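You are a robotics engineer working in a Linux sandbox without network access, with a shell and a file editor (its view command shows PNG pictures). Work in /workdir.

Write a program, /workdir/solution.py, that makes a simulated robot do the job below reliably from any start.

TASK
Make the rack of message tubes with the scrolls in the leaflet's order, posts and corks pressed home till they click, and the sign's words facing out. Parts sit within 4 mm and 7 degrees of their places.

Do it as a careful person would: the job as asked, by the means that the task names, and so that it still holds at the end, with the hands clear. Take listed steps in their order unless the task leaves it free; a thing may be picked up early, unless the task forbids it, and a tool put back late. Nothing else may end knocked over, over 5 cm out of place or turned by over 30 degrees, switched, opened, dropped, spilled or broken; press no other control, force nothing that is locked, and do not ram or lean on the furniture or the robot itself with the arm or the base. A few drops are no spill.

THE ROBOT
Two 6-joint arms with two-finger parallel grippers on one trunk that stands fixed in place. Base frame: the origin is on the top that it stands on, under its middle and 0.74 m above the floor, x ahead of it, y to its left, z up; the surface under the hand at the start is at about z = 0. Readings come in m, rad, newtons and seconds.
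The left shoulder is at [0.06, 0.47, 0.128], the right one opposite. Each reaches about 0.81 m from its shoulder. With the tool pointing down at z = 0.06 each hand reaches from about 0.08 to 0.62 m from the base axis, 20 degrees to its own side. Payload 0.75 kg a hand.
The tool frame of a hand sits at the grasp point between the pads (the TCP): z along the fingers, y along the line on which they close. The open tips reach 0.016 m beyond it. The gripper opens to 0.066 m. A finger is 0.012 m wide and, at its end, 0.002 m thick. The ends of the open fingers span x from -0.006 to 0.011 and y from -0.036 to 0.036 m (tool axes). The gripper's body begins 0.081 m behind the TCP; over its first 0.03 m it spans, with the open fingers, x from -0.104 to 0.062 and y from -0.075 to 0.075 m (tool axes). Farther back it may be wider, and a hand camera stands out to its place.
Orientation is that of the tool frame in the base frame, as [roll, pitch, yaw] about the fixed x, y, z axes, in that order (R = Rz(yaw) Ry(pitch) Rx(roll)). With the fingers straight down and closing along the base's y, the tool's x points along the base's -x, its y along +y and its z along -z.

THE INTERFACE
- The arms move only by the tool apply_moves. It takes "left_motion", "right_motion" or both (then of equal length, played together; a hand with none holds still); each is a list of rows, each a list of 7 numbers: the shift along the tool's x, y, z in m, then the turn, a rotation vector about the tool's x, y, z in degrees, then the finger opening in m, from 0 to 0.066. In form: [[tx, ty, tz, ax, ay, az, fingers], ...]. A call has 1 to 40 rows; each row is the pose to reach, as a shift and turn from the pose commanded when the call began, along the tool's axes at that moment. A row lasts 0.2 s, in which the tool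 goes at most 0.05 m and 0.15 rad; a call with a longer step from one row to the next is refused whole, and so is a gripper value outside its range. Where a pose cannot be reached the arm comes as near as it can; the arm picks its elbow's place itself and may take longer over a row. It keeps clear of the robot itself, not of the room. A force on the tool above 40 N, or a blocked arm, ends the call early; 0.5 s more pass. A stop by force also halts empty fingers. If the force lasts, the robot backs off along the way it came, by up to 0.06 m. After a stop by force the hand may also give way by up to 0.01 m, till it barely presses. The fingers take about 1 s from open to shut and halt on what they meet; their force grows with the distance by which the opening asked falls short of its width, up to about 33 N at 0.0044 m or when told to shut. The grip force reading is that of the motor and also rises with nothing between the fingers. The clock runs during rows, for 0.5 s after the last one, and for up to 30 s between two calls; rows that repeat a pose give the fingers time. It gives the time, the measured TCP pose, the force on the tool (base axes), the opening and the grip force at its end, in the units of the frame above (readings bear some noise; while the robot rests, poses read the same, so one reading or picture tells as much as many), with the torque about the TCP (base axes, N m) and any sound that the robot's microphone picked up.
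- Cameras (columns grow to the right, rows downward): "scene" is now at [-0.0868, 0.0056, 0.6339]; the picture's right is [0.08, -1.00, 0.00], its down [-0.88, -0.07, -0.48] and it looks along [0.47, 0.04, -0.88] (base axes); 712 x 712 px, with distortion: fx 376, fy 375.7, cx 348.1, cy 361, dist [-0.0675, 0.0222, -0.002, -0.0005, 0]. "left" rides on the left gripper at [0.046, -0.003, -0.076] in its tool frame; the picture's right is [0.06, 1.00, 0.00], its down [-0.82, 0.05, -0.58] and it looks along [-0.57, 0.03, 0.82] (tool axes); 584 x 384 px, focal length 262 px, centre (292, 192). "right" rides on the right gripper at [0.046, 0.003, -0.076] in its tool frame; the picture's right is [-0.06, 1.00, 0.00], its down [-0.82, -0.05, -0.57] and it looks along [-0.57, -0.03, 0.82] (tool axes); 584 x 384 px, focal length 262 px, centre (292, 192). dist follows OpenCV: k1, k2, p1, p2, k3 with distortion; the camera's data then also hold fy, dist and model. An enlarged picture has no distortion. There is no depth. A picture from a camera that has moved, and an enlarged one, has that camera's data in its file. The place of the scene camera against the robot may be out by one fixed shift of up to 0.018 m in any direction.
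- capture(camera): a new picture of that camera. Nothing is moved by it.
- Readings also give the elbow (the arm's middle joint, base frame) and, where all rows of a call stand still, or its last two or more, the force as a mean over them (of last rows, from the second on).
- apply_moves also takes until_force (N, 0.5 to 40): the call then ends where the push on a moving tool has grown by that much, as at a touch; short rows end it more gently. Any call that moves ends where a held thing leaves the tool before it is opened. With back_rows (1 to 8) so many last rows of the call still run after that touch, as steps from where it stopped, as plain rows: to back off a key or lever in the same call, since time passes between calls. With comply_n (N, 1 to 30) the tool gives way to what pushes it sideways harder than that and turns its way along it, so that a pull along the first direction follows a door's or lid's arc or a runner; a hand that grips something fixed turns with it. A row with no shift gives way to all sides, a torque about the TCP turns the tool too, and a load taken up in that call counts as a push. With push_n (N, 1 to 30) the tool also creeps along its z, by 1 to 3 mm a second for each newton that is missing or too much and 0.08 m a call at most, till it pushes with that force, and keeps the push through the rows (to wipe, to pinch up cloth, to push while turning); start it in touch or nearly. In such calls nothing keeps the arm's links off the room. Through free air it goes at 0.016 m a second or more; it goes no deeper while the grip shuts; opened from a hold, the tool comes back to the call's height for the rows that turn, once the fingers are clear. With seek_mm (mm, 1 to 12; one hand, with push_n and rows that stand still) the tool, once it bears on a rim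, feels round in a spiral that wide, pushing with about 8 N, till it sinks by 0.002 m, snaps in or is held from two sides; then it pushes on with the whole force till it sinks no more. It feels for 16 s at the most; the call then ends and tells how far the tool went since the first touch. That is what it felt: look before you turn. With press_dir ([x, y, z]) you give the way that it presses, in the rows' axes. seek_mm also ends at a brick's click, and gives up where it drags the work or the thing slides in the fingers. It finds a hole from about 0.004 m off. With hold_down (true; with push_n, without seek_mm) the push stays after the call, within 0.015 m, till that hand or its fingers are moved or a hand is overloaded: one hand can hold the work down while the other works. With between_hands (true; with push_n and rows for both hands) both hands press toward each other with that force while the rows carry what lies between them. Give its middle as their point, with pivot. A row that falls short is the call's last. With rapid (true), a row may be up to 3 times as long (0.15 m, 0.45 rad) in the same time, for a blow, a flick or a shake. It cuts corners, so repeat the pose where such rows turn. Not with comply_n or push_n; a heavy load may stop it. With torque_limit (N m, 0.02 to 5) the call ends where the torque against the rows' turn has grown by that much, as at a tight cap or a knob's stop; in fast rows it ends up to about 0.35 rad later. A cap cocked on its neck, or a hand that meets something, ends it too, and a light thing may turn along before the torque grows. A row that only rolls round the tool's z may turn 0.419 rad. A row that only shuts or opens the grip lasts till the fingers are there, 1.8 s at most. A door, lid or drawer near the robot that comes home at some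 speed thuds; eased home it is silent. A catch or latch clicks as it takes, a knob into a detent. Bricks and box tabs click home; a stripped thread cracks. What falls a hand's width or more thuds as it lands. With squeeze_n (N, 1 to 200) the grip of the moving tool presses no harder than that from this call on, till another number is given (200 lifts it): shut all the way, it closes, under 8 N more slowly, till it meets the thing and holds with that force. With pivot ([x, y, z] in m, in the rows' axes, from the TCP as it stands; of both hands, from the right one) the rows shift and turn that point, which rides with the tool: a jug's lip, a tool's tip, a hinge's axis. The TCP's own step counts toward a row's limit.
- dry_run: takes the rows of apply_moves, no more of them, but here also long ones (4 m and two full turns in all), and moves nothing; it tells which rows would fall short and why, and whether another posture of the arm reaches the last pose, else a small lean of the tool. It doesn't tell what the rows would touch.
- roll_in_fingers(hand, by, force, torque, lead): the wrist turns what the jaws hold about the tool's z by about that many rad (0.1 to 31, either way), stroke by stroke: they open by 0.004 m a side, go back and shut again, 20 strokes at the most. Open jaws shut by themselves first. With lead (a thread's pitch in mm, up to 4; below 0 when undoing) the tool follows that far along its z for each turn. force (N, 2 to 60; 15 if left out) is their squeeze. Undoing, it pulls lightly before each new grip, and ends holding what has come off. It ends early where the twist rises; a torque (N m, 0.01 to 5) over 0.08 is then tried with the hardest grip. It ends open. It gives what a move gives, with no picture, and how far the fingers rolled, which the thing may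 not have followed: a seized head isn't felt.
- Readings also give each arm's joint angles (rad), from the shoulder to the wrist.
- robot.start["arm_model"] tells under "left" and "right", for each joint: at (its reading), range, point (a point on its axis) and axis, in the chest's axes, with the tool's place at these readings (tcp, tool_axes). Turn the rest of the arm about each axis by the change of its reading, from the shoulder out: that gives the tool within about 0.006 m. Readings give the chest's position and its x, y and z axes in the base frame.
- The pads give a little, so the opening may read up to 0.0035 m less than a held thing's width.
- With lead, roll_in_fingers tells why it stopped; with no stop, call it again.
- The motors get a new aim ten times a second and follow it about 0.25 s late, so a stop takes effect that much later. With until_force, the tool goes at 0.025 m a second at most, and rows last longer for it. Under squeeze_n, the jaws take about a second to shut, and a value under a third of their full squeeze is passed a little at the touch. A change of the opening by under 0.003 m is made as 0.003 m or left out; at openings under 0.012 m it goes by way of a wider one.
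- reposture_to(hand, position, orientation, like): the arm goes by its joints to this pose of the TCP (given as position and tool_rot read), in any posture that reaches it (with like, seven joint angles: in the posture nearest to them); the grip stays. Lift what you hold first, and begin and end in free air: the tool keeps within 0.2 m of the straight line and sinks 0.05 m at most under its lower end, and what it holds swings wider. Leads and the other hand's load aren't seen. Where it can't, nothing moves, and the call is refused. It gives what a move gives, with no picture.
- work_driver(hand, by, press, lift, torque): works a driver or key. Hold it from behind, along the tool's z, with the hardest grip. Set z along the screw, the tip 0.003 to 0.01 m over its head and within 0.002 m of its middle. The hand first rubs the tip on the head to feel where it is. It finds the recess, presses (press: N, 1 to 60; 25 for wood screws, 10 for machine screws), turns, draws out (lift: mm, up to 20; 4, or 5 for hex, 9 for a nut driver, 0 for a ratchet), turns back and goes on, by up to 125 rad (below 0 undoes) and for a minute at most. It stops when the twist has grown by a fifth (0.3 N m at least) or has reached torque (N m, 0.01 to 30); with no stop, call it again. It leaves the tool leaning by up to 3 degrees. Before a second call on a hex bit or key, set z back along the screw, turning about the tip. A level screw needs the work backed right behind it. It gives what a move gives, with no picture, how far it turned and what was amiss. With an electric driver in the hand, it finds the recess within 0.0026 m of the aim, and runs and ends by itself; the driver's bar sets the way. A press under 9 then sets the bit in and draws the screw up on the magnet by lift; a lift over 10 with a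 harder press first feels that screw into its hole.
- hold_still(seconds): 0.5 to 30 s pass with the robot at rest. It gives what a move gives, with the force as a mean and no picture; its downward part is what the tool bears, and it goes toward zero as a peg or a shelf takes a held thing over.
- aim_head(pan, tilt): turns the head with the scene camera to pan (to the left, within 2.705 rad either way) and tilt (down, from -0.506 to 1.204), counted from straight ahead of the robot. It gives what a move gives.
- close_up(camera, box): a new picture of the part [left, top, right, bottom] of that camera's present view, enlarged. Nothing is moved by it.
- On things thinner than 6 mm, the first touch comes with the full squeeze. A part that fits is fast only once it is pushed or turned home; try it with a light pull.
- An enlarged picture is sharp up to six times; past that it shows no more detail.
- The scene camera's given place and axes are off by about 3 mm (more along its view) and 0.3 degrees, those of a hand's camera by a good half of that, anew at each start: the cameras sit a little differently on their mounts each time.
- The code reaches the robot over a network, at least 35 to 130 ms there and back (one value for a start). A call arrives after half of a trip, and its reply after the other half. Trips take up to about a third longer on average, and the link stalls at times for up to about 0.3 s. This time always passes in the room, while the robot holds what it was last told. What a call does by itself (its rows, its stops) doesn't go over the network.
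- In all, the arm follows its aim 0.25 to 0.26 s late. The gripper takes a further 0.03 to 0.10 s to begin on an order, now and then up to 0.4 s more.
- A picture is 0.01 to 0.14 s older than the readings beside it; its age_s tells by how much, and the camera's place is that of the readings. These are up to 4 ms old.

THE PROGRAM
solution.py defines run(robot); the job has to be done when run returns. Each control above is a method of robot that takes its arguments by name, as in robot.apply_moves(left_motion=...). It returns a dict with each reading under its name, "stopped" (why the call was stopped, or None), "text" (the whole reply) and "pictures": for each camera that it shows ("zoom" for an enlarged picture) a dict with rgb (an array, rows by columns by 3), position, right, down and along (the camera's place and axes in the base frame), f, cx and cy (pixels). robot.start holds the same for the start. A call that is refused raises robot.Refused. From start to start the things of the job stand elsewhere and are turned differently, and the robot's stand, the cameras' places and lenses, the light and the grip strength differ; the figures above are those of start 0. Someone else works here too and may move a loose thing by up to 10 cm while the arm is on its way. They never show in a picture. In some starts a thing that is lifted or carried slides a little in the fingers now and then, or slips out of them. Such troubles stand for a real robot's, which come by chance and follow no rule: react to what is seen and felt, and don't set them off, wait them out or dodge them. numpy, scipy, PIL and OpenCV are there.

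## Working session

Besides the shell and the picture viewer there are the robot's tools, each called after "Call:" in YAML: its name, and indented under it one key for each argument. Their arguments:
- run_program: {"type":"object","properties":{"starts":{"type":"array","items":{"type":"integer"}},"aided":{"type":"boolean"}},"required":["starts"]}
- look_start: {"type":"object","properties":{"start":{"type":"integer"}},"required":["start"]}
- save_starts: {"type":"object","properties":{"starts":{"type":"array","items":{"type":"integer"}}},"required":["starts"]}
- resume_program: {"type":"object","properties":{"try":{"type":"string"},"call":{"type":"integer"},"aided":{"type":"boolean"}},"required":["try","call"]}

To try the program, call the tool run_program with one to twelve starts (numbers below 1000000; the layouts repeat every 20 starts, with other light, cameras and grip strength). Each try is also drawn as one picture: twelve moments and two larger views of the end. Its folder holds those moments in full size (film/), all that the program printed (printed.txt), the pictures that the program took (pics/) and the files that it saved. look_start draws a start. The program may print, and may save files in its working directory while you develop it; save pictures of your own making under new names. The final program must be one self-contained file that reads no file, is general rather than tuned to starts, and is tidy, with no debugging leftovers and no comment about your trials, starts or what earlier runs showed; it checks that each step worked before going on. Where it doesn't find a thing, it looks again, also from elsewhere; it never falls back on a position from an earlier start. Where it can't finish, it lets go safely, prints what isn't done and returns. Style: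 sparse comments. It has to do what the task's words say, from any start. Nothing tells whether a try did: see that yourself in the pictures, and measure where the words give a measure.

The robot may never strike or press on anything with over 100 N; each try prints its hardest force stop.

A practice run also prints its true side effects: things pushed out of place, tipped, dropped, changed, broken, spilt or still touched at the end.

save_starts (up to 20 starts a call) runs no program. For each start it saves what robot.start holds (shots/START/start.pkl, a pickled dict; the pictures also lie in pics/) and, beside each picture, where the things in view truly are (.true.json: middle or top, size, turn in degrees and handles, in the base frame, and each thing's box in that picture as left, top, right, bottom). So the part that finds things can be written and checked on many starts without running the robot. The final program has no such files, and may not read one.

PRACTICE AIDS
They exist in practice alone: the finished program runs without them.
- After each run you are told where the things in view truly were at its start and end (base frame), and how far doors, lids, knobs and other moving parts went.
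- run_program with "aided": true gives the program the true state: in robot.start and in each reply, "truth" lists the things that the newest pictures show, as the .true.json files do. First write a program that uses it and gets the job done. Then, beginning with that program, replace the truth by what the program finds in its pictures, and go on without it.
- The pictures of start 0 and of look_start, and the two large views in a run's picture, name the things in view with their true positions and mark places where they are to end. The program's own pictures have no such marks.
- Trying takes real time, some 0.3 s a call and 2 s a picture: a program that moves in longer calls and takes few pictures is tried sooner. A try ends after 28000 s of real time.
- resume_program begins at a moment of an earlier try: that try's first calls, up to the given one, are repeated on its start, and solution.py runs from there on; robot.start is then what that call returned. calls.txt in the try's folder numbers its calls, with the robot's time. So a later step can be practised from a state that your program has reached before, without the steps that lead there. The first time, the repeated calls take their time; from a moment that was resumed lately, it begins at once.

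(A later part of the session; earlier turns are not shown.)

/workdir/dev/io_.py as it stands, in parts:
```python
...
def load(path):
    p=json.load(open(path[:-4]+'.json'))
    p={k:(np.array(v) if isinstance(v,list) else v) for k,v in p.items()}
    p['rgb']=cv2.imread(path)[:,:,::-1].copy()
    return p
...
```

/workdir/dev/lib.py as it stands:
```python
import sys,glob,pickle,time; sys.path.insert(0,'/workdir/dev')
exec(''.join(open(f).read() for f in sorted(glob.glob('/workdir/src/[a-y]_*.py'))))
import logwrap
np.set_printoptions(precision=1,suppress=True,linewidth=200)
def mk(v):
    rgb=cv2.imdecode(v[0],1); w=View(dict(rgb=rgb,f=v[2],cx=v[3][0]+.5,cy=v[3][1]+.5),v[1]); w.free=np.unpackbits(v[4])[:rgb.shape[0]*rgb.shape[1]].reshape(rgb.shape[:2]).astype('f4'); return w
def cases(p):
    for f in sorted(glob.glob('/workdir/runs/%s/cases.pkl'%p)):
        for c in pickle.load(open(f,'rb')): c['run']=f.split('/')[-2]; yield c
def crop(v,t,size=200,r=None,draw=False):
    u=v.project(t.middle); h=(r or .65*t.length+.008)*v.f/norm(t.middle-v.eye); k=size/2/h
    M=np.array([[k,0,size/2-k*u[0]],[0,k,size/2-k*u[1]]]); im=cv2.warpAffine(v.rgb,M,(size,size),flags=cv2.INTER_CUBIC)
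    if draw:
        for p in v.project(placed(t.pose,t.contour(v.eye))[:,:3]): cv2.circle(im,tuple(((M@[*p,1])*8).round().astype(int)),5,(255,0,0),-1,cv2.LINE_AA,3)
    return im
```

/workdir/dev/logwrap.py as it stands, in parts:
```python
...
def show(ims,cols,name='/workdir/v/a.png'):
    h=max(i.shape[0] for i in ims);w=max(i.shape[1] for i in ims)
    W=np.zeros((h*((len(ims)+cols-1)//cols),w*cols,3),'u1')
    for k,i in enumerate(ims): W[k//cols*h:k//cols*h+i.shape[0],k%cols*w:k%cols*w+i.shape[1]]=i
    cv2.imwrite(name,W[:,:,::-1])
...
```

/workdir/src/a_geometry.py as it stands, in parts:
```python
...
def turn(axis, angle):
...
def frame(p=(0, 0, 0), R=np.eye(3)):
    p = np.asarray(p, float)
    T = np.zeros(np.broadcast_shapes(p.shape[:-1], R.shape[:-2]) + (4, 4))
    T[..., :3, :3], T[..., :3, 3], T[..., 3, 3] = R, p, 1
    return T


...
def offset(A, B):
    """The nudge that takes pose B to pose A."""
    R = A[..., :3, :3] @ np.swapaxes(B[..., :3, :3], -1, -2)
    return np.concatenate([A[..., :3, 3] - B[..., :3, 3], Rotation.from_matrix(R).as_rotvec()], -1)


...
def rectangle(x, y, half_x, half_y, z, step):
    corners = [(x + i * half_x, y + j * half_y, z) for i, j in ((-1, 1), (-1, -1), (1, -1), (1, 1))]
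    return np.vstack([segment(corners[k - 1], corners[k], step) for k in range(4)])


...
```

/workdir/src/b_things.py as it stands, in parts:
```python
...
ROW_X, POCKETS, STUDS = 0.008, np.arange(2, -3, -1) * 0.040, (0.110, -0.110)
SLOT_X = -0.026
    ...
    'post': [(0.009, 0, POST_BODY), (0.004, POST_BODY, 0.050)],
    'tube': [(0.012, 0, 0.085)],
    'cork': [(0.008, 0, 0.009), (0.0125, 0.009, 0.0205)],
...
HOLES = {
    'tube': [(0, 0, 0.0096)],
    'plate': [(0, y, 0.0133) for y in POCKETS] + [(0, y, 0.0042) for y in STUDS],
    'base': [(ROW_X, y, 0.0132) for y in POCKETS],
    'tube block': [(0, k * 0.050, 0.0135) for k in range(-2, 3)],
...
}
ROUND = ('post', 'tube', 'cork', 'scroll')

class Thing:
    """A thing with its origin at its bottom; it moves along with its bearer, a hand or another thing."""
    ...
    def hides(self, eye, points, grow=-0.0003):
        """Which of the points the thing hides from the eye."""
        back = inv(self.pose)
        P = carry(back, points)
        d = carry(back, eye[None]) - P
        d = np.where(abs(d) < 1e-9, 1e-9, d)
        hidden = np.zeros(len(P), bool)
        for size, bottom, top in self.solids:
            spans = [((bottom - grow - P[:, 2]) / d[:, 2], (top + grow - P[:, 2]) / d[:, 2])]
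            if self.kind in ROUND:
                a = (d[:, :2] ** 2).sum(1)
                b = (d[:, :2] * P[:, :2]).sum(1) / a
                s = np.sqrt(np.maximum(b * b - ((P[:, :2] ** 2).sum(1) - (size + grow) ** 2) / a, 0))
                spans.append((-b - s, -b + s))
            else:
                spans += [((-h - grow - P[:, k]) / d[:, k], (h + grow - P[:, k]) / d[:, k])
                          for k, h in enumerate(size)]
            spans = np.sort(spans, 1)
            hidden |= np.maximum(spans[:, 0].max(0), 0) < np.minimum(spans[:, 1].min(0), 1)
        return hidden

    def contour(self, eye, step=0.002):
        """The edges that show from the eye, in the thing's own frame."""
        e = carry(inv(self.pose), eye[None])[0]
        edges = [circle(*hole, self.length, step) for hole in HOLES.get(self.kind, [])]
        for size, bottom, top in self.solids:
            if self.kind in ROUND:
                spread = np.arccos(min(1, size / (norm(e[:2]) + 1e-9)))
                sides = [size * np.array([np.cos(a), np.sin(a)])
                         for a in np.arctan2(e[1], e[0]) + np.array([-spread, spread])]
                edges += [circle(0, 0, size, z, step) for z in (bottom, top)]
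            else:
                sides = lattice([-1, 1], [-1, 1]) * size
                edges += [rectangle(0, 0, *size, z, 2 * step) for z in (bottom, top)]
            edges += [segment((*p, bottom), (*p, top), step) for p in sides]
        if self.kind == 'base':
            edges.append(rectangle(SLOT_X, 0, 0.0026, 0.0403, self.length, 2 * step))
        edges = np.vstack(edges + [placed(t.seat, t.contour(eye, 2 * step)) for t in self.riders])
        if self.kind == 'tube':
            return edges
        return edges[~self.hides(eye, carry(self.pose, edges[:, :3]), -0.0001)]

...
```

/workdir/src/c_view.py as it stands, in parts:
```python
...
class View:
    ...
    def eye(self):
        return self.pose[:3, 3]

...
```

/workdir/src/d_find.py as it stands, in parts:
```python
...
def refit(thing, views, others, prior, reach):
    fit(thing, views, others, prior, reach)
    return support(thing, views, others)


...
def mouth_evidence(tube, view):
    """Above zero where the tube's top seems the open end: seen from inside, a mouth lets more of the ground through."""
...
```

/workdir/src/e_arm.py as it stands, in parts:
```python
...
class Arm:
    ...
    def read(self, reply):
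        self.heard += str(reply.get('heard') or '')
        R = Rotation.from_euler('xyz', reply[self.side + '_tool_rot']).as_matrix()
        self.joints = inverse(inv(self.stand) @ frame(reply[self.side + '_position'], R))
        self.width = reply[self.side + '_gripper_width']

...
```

View /workdir/start0/pics/000_scene.png

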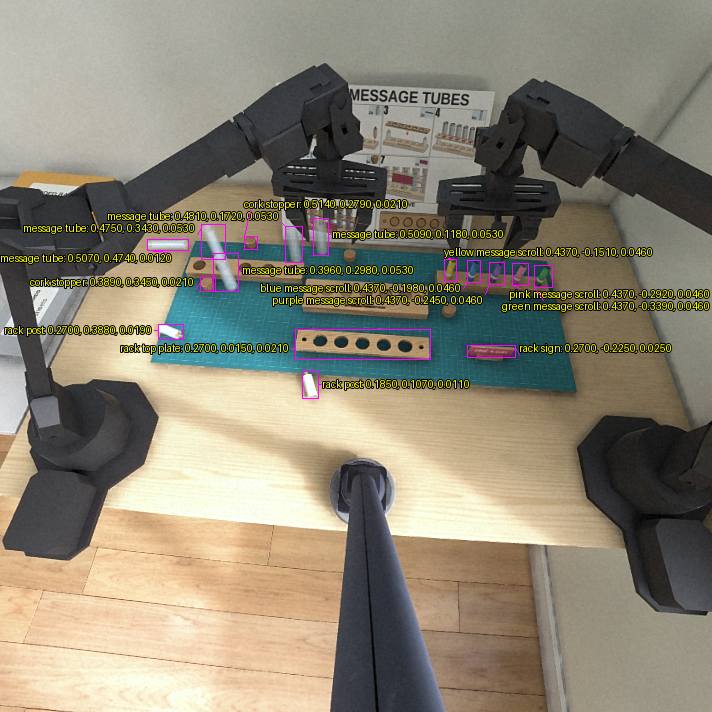

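```bash
cd /workdir && ls runs/019_start3 | grep -v '^o0' | head -40; cat dev/summ.py; cat dev/cache.py; cat dev/w13.py; cat dev/pics.py; python3 - <<'E'
import json,glob
f=sorted(glob.glob('shots/3/pics/*scene*.true.json'))[0]
d=json.load(open(f)); 
print(type(d)); 
for t in (d if isinstance(d,list) else d.get('things',d)): print({k:v for k,v in t.items() if k!='box'})
E
```

```text
calls.txt
cases.pkl
film
film.png
log.pkl
notes.txt
pics
printed.txt
solution.py
state00_40.pkl
state01_78.pkl
state02_160.pkl
state03_160.pkl
state04_179.pkl
state05_200.pkl
state06_220.pkl
state07_240.pkl
state08_261.pkl
state09_301.pkl
state10_319.pkl
state11_337.pkl
state12_356.pkl
state13_375.pkl
state14_392.pkl
state15_425.pkl
state16_454.pkl
state17_486.pkl
state18_537.pkl
state19_571.pkl
import sys,glob,re,pickle,numpy as np
for d in sorted(glob.glob('/workdir/runs/%s_start*'%sys.argv[1]),key=lambda d:int(d.split('start')[1])):
    try: L=open(d+'/notes.txt').read().splitlines()
    except: print(d,'no notes'); continue
    out=[]; step=''; pecks={}; plans={}
    for l in L:
        w=l.split()
        if w[1]=='STEP': step=w[2]+(w[3] if len(w)>3 else 'clear')
        if w[1]=='peck': pecks[step]=pecks.get(step,0)+1
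        if w[1]=='PLAN': plans[step]=plans.get(step,0)+1
        if w[1] in('SETBACK','NOTE') or w[1]=='PLAN' and w[2]=='none': out.append(w[0]+step+':'+' '.join(w[1+(w[1]!='PLAN'):])[:75])
        if w[1]=='ORDER' and '[1, 4, 0, 3, 2]' not in l: out.append(l)
    print(d.split('/')[-1],'last',step,L[-1].split()[0],'pecks',{k:v for k,v in pecks.items() if v>4},'plans',{k:v for k,v in plans.items() if v>1+('post' in k) or 'clear' in k})
    for o in out[:int(sys.argv[2]) if len(sys.argv)>2 else 8]: print('     ',o)
import sys; sys.path.insert(0,'/workdir/dev')
d=sys.argv[1]
exec(open(d+'/solution.py').read())
cases=[]; VS={}
def pk(v):
    if id(v.rgb) not in VS: VS[id(v.rgb)]=v.rgb,(cv2.imencode('.png',v.rgb)[1],v.pose,v.f,v.centre,np.packbits(v.free>.5))
    return VS[id(v.rgb)][1]
def tt(t): return (t.kind,t.pose.copy(),t.hue)
def truth():
    return [(t['name'],t['centre'],t['tilt'],t['yaw']) for t in ROBOT.truth or []]
G['picture']=lambda *a,**k:None
@hook(G,'refit')
def _(old,thing,views,others,prior,reach):
    b=thing.pose.copy(); r=old(thing,views,others,prior,reach)
    if SITE and (reach<.01 or thing.bearer in SITE.arms):
        cases.append(dict(type='fit',call=calls(),kind=thing.kind,before=b,after=thing.pose.copy(),views=[pk(v) for v in views],prior=prior,reach=reach,held=thing.bearer in SITE.arms,truth=truth(),others=[tt(t) for t in others if t is not thing],r=r,tool=thing.bearer.pose if thing.bearer in SITE.arms else None))
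    return r
@hook(G,'find')
def _(old,views,kind,count,area,known,hue=None):
    r=old(views,kind,count,area,known,hue)
    cases.append(dict(type='find',call=calls(),kind=kind,count=count,area=area,views=[pk(v) for v in views],others=[tt(t) for t in known],found=[tt(t) for t in r],hue=hue,truth=truth())); return r
try: run(logwrap.Replay(d))
except logwrap.Done as e: print(d,'ended at',e)
pickle.dump(cases,open(d+'/cases.pkl','wb'))
exec(open('/workdir/dev/lib.py').read())
ims=[]
for a in sys.argv[1:]:
  run,ns=a.split(':')
  for c in cases(run.replace('/','_start')):
    if c['type']=='fit' and str(c['call']) in ns.split(',') and c['kind']=='tube' and c['reach']<.01:
        t=Thing('tube',c['after'])
        for v in map(mk,c['views']): ims+=[crop(v,t,330,.06),crop(v,t,330,.06,True)]
logwrap.show(ims,6)
import cv2,sys,glob
sys.path.insert(0,'/workdir/dev'); import logwrap
ims=[]
for a in sys.argv[1:]:
    d,ns=a.split(':'); d=glob.glob('/workdir/runs/%s_start%s'%tuple(d.split('/')))[0]; fs=sorted(glob.glob(d+'/o*.jpg'))
    for n in ns.split(','):
        f=fs[int(n)] if n[0]=='-' else d+'/o%04d%s.jpg'%(int(n.rstrip('s')),'s'*n.endswith('s'))
        ims.append(cv2.imread(f)[:,:,::-1])
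logwrap.show(ims,3 if len(ims)>4 or len(ims)==3 else 2 if ims[0].shape[1]<700 else 1)
<class 'dict'>
{'name': 'rack top plate', 'centre': [0.27, 0.015, 0.021], 'size': [0.25, 0.044, 0.006], 'yaw': -90.0, 'tilt': 0, 'foot_top_z': [0.018, 0.024]}
{'name': 'message tube', 'centre': [0.491, 0.413, 0.053], 'size': [0.026, 0.024, 0.085], 'yaw': 81.0, 'tilt': 0, 'foot_top_z': [0.01, 0.095]}
{'name': 'pink message scroll', 'centre': [0.437, -0.292, 0.046], 'size': [0.013, 0.013, 0.066], 'yaw': -90.0, 'tilt': 0, 'foot_top_z': [0.013, 0.079]}
{'name': 'message tube', 'centre': [0.584, 0.303, 0.012], 'size': [0.026, 0.024, 0.085], 'yaw': 84.0, 'tilt': 90, 'foot_top_z': [-0.004, 0.028]}
{'name': 'yellow message scroll', 'centre': [0.437, -0.151, 0.046], 'size': [0.013, 0.013, 0.066], 'yaw': -90.0, 'tilt': 0, 'foot_top_z': [0.013, 0.079]}
{'name': 'message tube', 'centre': [0.325, 0.308, 0.053], 'size': [0.026, 0.024, 0.085], 'yaw': -26.0, 'tilt': 0, 'foot_top_z': [0.01, 0.095]}
{'name': 'green message scroll', 'centre': [0.437, -0.339, 0.046], 'size': [0.013, 0.013, 0.066], 'yaw': -90.0, 'tilt': 0, 'foot_top_z': [0.013, 0.079]}
{'name': 'message tube', 'centre': [0.49, 0.114, 0.053], 'size': [0.026, 0.024, 0.085], 'yaw': -2.0, 'tilt': 0, 'foot_top_z': [0.01, 0.095]}
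{'name': 'blue message scroll', 'centre': [0.437, -0.198, 0.046], 'size': [0.013, 0.013, 0.066], 'yaw': -90.0, 'tilt': 0, 'foot_top_z': [0.013, 0.079]}
{'name': 'message tube', 'centre': [0.447, 0.119, 0.053], 'size': [0.026, 0.024, 0.085], 'yaw': -109.0, 'tilt': 0, 'foot_top_z': [0.01, 0.095]}
{'name': 'purple message scroll', 'centre': [0.437, -0.245, 0.046], 'size': [0.013, 0.013, 0.066], 'yaw': -90.0, 'tilt': 0, 'foot_top_z': [0.013, 0.079]}
{'name': 'rack sign', 'centre': [0.27, -0.225, 0.025], 'size': [0.08, 0.005, 0.03], 'yaw': -90.0, 'tilt': 0, 'foot_top_z': [0.01, 0.04]}
{'name': 'rack post', 'centre': [0.214, 0.102, 0.019], 'size': [0.018, 0.018, 0.05], 'yaw': -5.0, 'tilt': 90, 'foot_top_z': [0.008, 0.03]}
{'name': 'rack post', 'centre': [0.237, 0.319, 0.019], 'size': [0.018, 0.018, 0.05], 'yaw': -140.0, 'tilt': 90, 'foot_top_z': [0.008, 0.03]}
{'name': 'cork stopper', 'centre': [0.346, 0.376, 0.021], 'size': [0.026, 0.025, 0.021], 'yaw': -38.0, 'tilt': 0, 'foot_top_z': [0.01, 0.031]}
{'name': 'cork stopper', 'centre': [0.392, 0.29, 0.021], 'size': [0.026, 0.025, 0.021], 'yaw': 95.0, 'tilt': 0, 'foot_top_z': [0.01, 0.031]}
```

```bash
cd /workdir && cp -r src src_bak_019 && python3 - <<'E'
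import re
p='src/b_things.py'; s=open(p).read()
s=s.replace("'tube': [(0.012, 0, 0.085)],","'tube': [(0.01275, 0, 0.085)],")
s=s.replace("    'tube': [(0, 0, 0.0096)],\n","")
s=s.replace("""'plate': [(0, y, 0.0133) for y in POCKETS] + [(0, y, 0.0042) for y in STUDS],""","""'plate': [(0, y, 0.0134) for y in POCKETS] + [(0, y, 0.005) for y in STUDS],""")
s=s.replace("(ROW_X, y, 0.0132)","(ROW_X, y, 0.0134)")
s=s.replace("ROUND = (","TUBE_WALLS = [(0.01275, 0.002, 0.085), (0.010, 0.004, 0.085)]\nROUND = (")
s=s.replace("""        for size, bottom, top in self.solids:
            if self.kind in ROUND:
                spread""","""        for size, bottom, top in TUBE_WALLS if self.kind == 'tube' else self.solids:
            if self.kind in ROUND:
                spread""")
s=s.replace("rectangle(SLOT_X, 0, 0.0026, 0.0403,","rectangle(SLOT_X, 0, 0.00275, 0.0405,")
open(p,'w').write(s)
E
cat dev/logwrap.py | head -80
cat > dev/x1.py <<'E'
exec(open('/workdir/dev/lib.py').read())
# flip cue by edge support, for pre-grasp / held looks of tubes
for c in cases('019_start[035]'):
    if c['type']=='fit' and c['kind']=='tube' and c['reach']<.01:
        V=[mk(v) for v in c['views']]; O=[Thing(*o) for o in c['others']]
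        r=[]
        for flip in (np.eye(4),frame([0,0,.085],turn(0,np.pi))):
            t=Thing('tube',c['after']@flip); r.append(refit(t,V,O,c['prior'],.003)); 
            if len(r)==1: d=offset(t.pose,c['after']); e=[round(float(mouth_evidence(t,v)),1) for v in V]
        print(c['run'][-1],c['call'],'held' if c['held'] else '    ','up %.1f'%c['after'][2,2],'old %.2f new %.2f flip %.2f'%(c['r'],r[0],r[1]),'%+.2f'%(r[0]-r[1]),d[:3]*1e3,e)
E
export OMP_NUM_THREADS=1 OPENBLAS_NUM_THREADS=1; python3 dev/x1.py | cut -c1-110 | head -90
```

```text
import pickle,glob,cv2,numpy as np
class Rec:
    def __init__(s,robot):
        s.r=robot; s.start=robot.start; s.Refused=robot.Refused; s.log=[('start',{},s.strip(robot.start))]; s.truth=robot.start.get('truth')
    def strip(s,r):
        return {a:(b if a!='pictures' else {c:{x:y for x,y in p.items() if x!='rgb'} for c,p in b.items()}) for a,b in r.items() if a!='truth' or r['pictures']}
    def __getattr__(s,n):
        def f(**k):
            r=getattr(s.r,n)(**k); s.log.append((n,k,s.strip(r))); s.truth=r.get('truth'); return r
        return f
    def save(s): pickle.dump(s.log,open('log.pkl','wb'))
class Done(Exception): pass
class Replay:
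    class Refused(Exception): pass
    def __init__(s,d,stop=None):
        s.d=d; s.log=pickle.load(open(d+'/log.pkl','rb')); s.i=0; s.stop=stop; s.num=dict(zip([i for i,l in enumerate(s.log) if l[2]['pictures']],sorted({int(f.split('/')[-1].split('_')[0]) for f in glob.glob(d+'/pics/*.png')}))); s.start=s.get(0); s.truth=s.start.get('truth')
    def get(s,i):
        r=dict(s.log[i][2]); r['pictures']={c:dict(p,rgb=cv2.imread('%s/pics/%03d_%s.png'%(s.d,s.num[i],c))[:,:,::-1].copy()) for c,p in r['pictures'].items()}
        return r
    def __getattr__(s,n):
        def f(**k):
            s.i+=1
            if s.i>=len(s.log) or s.i==s.stop or s.log[s.i][0]!=n: raise Done((s.i,n))
            r=s.get(s.i); s.truth=r.get('truth',s.truth); return r
        return f
    def save(s): pass
def draw(v,P,col=(255,0,0),img=None,k=1):
    img=cv2.resize(v.rgb,None,fx=k,fy=k,interpolation=cv2.INTER_CUBIC) if img is None else img
    for u in (v.project(P[:,:3])+.5)*k-.5:
        if abs(u).max()<5000: cv2.circle(img,tuple((u*8).astype(int)),6,col,-1,cv2.LINE_AA,3)
    return img
def show(ims,cols,name='/workdir/v/a.png'):
    h=max(i.shape[0] for i in ims);w=max(i.shape[1] for i in ims)
    W=np.zeros((h*((len(ims)+cols-1)//cols),w*cols,3),'u1')
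    for k,i in enumerate(ims): W[k//cols*h:k//cols*h+i.shape[0],k%cols*w:k%cols*w+i.shape[1]]=i
    cv2.imwrite(name,W[:,:,::-1])
import io
def dumps(obj,G):
    class P(pickle.Pickler):
        def persistent_id(s,o):
            if isinstance(o,type) and G.get(o.__name__) is o and o.__name__ in ('Site','Thing','Arm','View','Space'): return o.__name__
        def reducer_override(s,o):
            if type(o).__name__ in ('Site','Thing','Arm','View','Space'): return _new,(type(o),),o.__dict__
            return NotImplemented
    f=io.BytesIO(); P(f).dump(obj); return f.getvalue()
def _new(c): return c.__new__(c)
def loads(b,G):
    class U(pickle.Unpickler):
        def persistent_load(s,n): return G[n]
    return U(io.BytesIO(b)).load()
3 182      up 1.0 old 0.53 new 0.58 flip 0.52 +0.06 [ 1.1 -0.3 -0.9] [0.0]
3 191 held up 1.0 old 0.51 new 0.50 flip 0.46 +0.04 [-0.3 -0.3 -0.6] [0.0, 0.0]
3 203      up 1.0 old 0.48 new 0.53 flip 0.43 +0.09 [-2.4  1.8  0.7] [0.0]
3 212 held up 1.0 old 0.45 new 0.50 flip 0.40 +0.11 [-0.7  0.2  0.2] [0.0, 0.0]
3 223      up 1.0 old 0.40 new 0.62 flip 0.50 +0.12 [-0.8  2.3  0.3] [-0.6]
3 232 held up 1.0 old 0.51 new 0.52 flip 0.46 +0.07 [-0.6 -0.1 -0.1] [0.0, 0.0]
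3 243      up 1.0 old 0.49 new 0.60 flip 0.50 +0.10 [-0.4  1.8  0.9] [0.3]
3 252 held up 1.0 old 0.48 new 0.50 flip 0.44 +0.06 [-0.6 -0.4 -0. ] [0.0, 0.0]
3 264      up -0.0 old 0.37 new 0.39 flip 0.37 +0.03 [-0.6  1.2 -0.4] [0.8]
3 275 held up 0.0 old 0.44 new 0.45 flip 0.43 +0.02 [ 0.1  0.9 -0.2] [-0.2, 0.0]
3 283      up 0.0 old 0.49 new 0.62 flip 0.58 +0.04 [ 0.3  0.8 -0.5] [0.8]
3 292 held up 1.0 old 0.47 new 0.49 flip 0.45 +0.04 [-1.1  0.6 -0.2] [0.0, 0.0]
3 314      up 1.0 old 0.43 new 0.57 flip 0.41 +0.15 [-0.   0.8  0. ] [0.0, 0.0]
3 331      up 1.0 old 0.47 new 0.57 flip 0.42 +0.15 [ 0.1 -0.6  0.1] [0.0, 0.0]
3 349      up 1.0 old 0.44 new 0.58 flip 0.48 +0.10 [ 0.3 -0.9 -0.1] [0.0, 0.0]
3 368      up 1.0 old 0.48 new 0.63 flip 0.49 +0.14 [ 0.2 -0.6  0.1] [0.0, 0.0]
3 387      up 1.0 old 0.44 new 0.66 flip 0.53 +0.13 [ 0.4 -0.8  0. ] [0.0, 0.0]
3 405      up 1.0 old 0.46 new 0.58 flip 0.48 +0.11 [-1.6  0.2  1.1] [0.0, 0.0]
3 437      up 1.0 old 0.55 new 0.68 flip 0.56 +0.11 [-0.5 -0.6  0. ] [0.0, 0.0]
3 466      up 1.0 old 0.49 new 0.68 flip 0.57 +0.11 [-0.5 -0.8 -0.2] [0.0, 0.0]
3 499      up 1.0 old 0.55 new 0.71 flip 0.62 +0.09 [ 0.2  0.6 -0.5] [0.0, 0.0]
3 519      up 1.0 old 0.51 new 0.70 flip 0.61 +0.10 [ 0.7  0.6 -0.2] [0.0, 0.0]
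3 550      up 1.0 old 0.46 new 0.59 flip 0.45 +0.15 [-0.3 -0.6 -0.1] [0.0, 0.0]
5 146      up 1.0 old 0.57 new 0.67 flip 0.41 +0.26 [-3.6 -0.4  1.2] [0.0]
5 155 held up 1.0 old 0.56 new 0.62 flip 0.56 +0.05 [-2.1  0.8  1.1] [0.0, 0.0]
5 167      up 1.0 old 0.60 new 0.69 flip 0.59 +0.10 [-3.2 -1.1  0.7] [0.1]
5 176 held up 1.0 old 0.54 new 0.68 flip 0.61 +0.07 [-1.8  0.5  1.1] [0.0, 0.0]
5 187      up 1.0 old 0.63 new 0.64 flip 0.50 +0.14 [-3.1  0.5  1.3] [0.0]
5 196 held up 1.0 old 0.53 new 0.65 flip 0.59 +0.06 [-2.2  0.5  1.3] [0.0, 0.0]
5 210      up 1.0 old 0.57 new 0.69 flip 0.58 +0.11 [-3.7  2.   0.5] [0.0]
5 252      up 1.0 old 0.53 new 0.62 flip 0.40 +0.22 [-3.4  1.5  1.3] [0.0]
5 262 held up 1.0 old 0.45 new 0.56 flip 0.50 +0.06 [-1.1  0.3  0. ] [0.0, 0.0]
5 274      up -0.0 old 0.48 new 0.60 flip 0.68 -0.08 [0.2 0.8 1.5] [-1.0]
5 283 held up 0.0 old 0.53 new 0.50 flip 0.60 -0.10 [-0.5 -0.5 -2.1] [-0.4, 0.0]
5 291      up 0.0 old 0.67 new 0.53 flip 0.60 -0.07 [-0.7  0.2  0.4] [-0.2]
5 300 held up 1.0 old 0.46 new 0.49 flip 0.57 -0.07 [ 0.5  0.9 -0. ] [0.0, 0.0]
5 316 held up 1.0 old 0.34 new 0.33 flip 0.34 -0.00 [-0.6  0.4 -0.5] [0.0, 0.0]
5 333 held up 1.0 old 0.40 new 0.39 flip 0.36 +0.03 [2.6 2.6 0.3] [0.0, 0.0]
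5 348 held up 1.0 old 0.29 new 0.30 flip 0.30 +0.00 [ 2.1 -1.4  0. ] [0.0, 0.0]
5 404 held up 0.0 old 0.42 new 0.50 flip 0.60 -0.09 [-0.8 -0.1 -0.4] [0.0, 0.0]
5 412      up -0.0 old 0.65 new 0.53 flip 0.61 -0.09 [-0.7  0.4  0.5] [-0.3]
5 421 held up 1.0 old 0.49 new 0.49 flip 0.56 -0.07 [ 0.6  0.9 -0.8] [0.0, 0.0]
5 437 held up 1.0 old 0.37 new 0.41 flip 0.41 -0.00 [-2.2  1.   0.2] [0.0, 0.0]
5 459      up 1.0 old 0.44 new 0.54 flip 0.65 -0.11 [-0.3  0.4 -0.8] [0.0, 0.0]
5 481      up 1.0 old 0.43 new 0.53 flip 0.65 -0.12 [-0.3  0.6 -0.7] [0.0, 0.0]
5 500      up 1.0 old 0.43 new 0.54 flip 0.64 -0.10 [-0.4  0.6 -0.2] [0.0, 0.0]
5 520      up 1.0 old 0.36 new 0.56 flip 0.61 -0.05 [-0.5  0.6 -0.2] [0.0, 0.0]
5 577      up 1.0 old 0.38 new 0.53 flip 0.57 -0.03 [-0.5  0.7 -0.2] [0.0, 0.0]
5 596      up 1.0 old 0.41 new 0.57 flip 0.62 -0.05 [-0.4  0.6 -0.2] [0.0, 0.0]
5 614      up 1.0 old 0.19 new 0.29 flip 0.29 +0.00 [-0.2  0.6  0. ] [0.0, 0.0]
5 634      up 1.0 old 0.20 new 0.28 flip 0.28 +0.00 [-0.2  0.6  0. ] [0.0, 0.0]
5 692      up 1.0 old 0.18 new 0.28 flip 0.29 -0.01 [-0.2  0.6  0. ] [0.0, 0.0]
5 708      up 1.0 old 0.19 new 0.30 flip 0.30 +0.00 [-0.2  0.6  0. ] [0.0, 0.0]
5 726      up 1.0 old 0.21 new 0.27 flip 0.27 +0.00 [-0.2  0.7  0. ] [0.0, 0.0]
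5 746      up 1.0 old 0.19 new 0.27 flip 0.27 +0.00 [-0.2  0.7  0. ] [0.0, 0.0]
```

```bash
cd /workdir && cat > dev/x2.py <<'E'
exec(open('/workdir/dev/lib.py').read())
ims=[]
for run in ('019_start3','019_start4'):
  cs=[c for c in cases(run) if c['type']=='fit' and c['kind']=='tube' and not c['held'] and len(c['views'])==2]
  for c in (cs[3],):
    for v in map(mk,c['views']): ims.append(crop(v,Thing('plate',frame([.023,0,.05])),480,.13))
logwrap.show(ims,2)
E
python3 dev/x2.py
```

```text
(no output)
```

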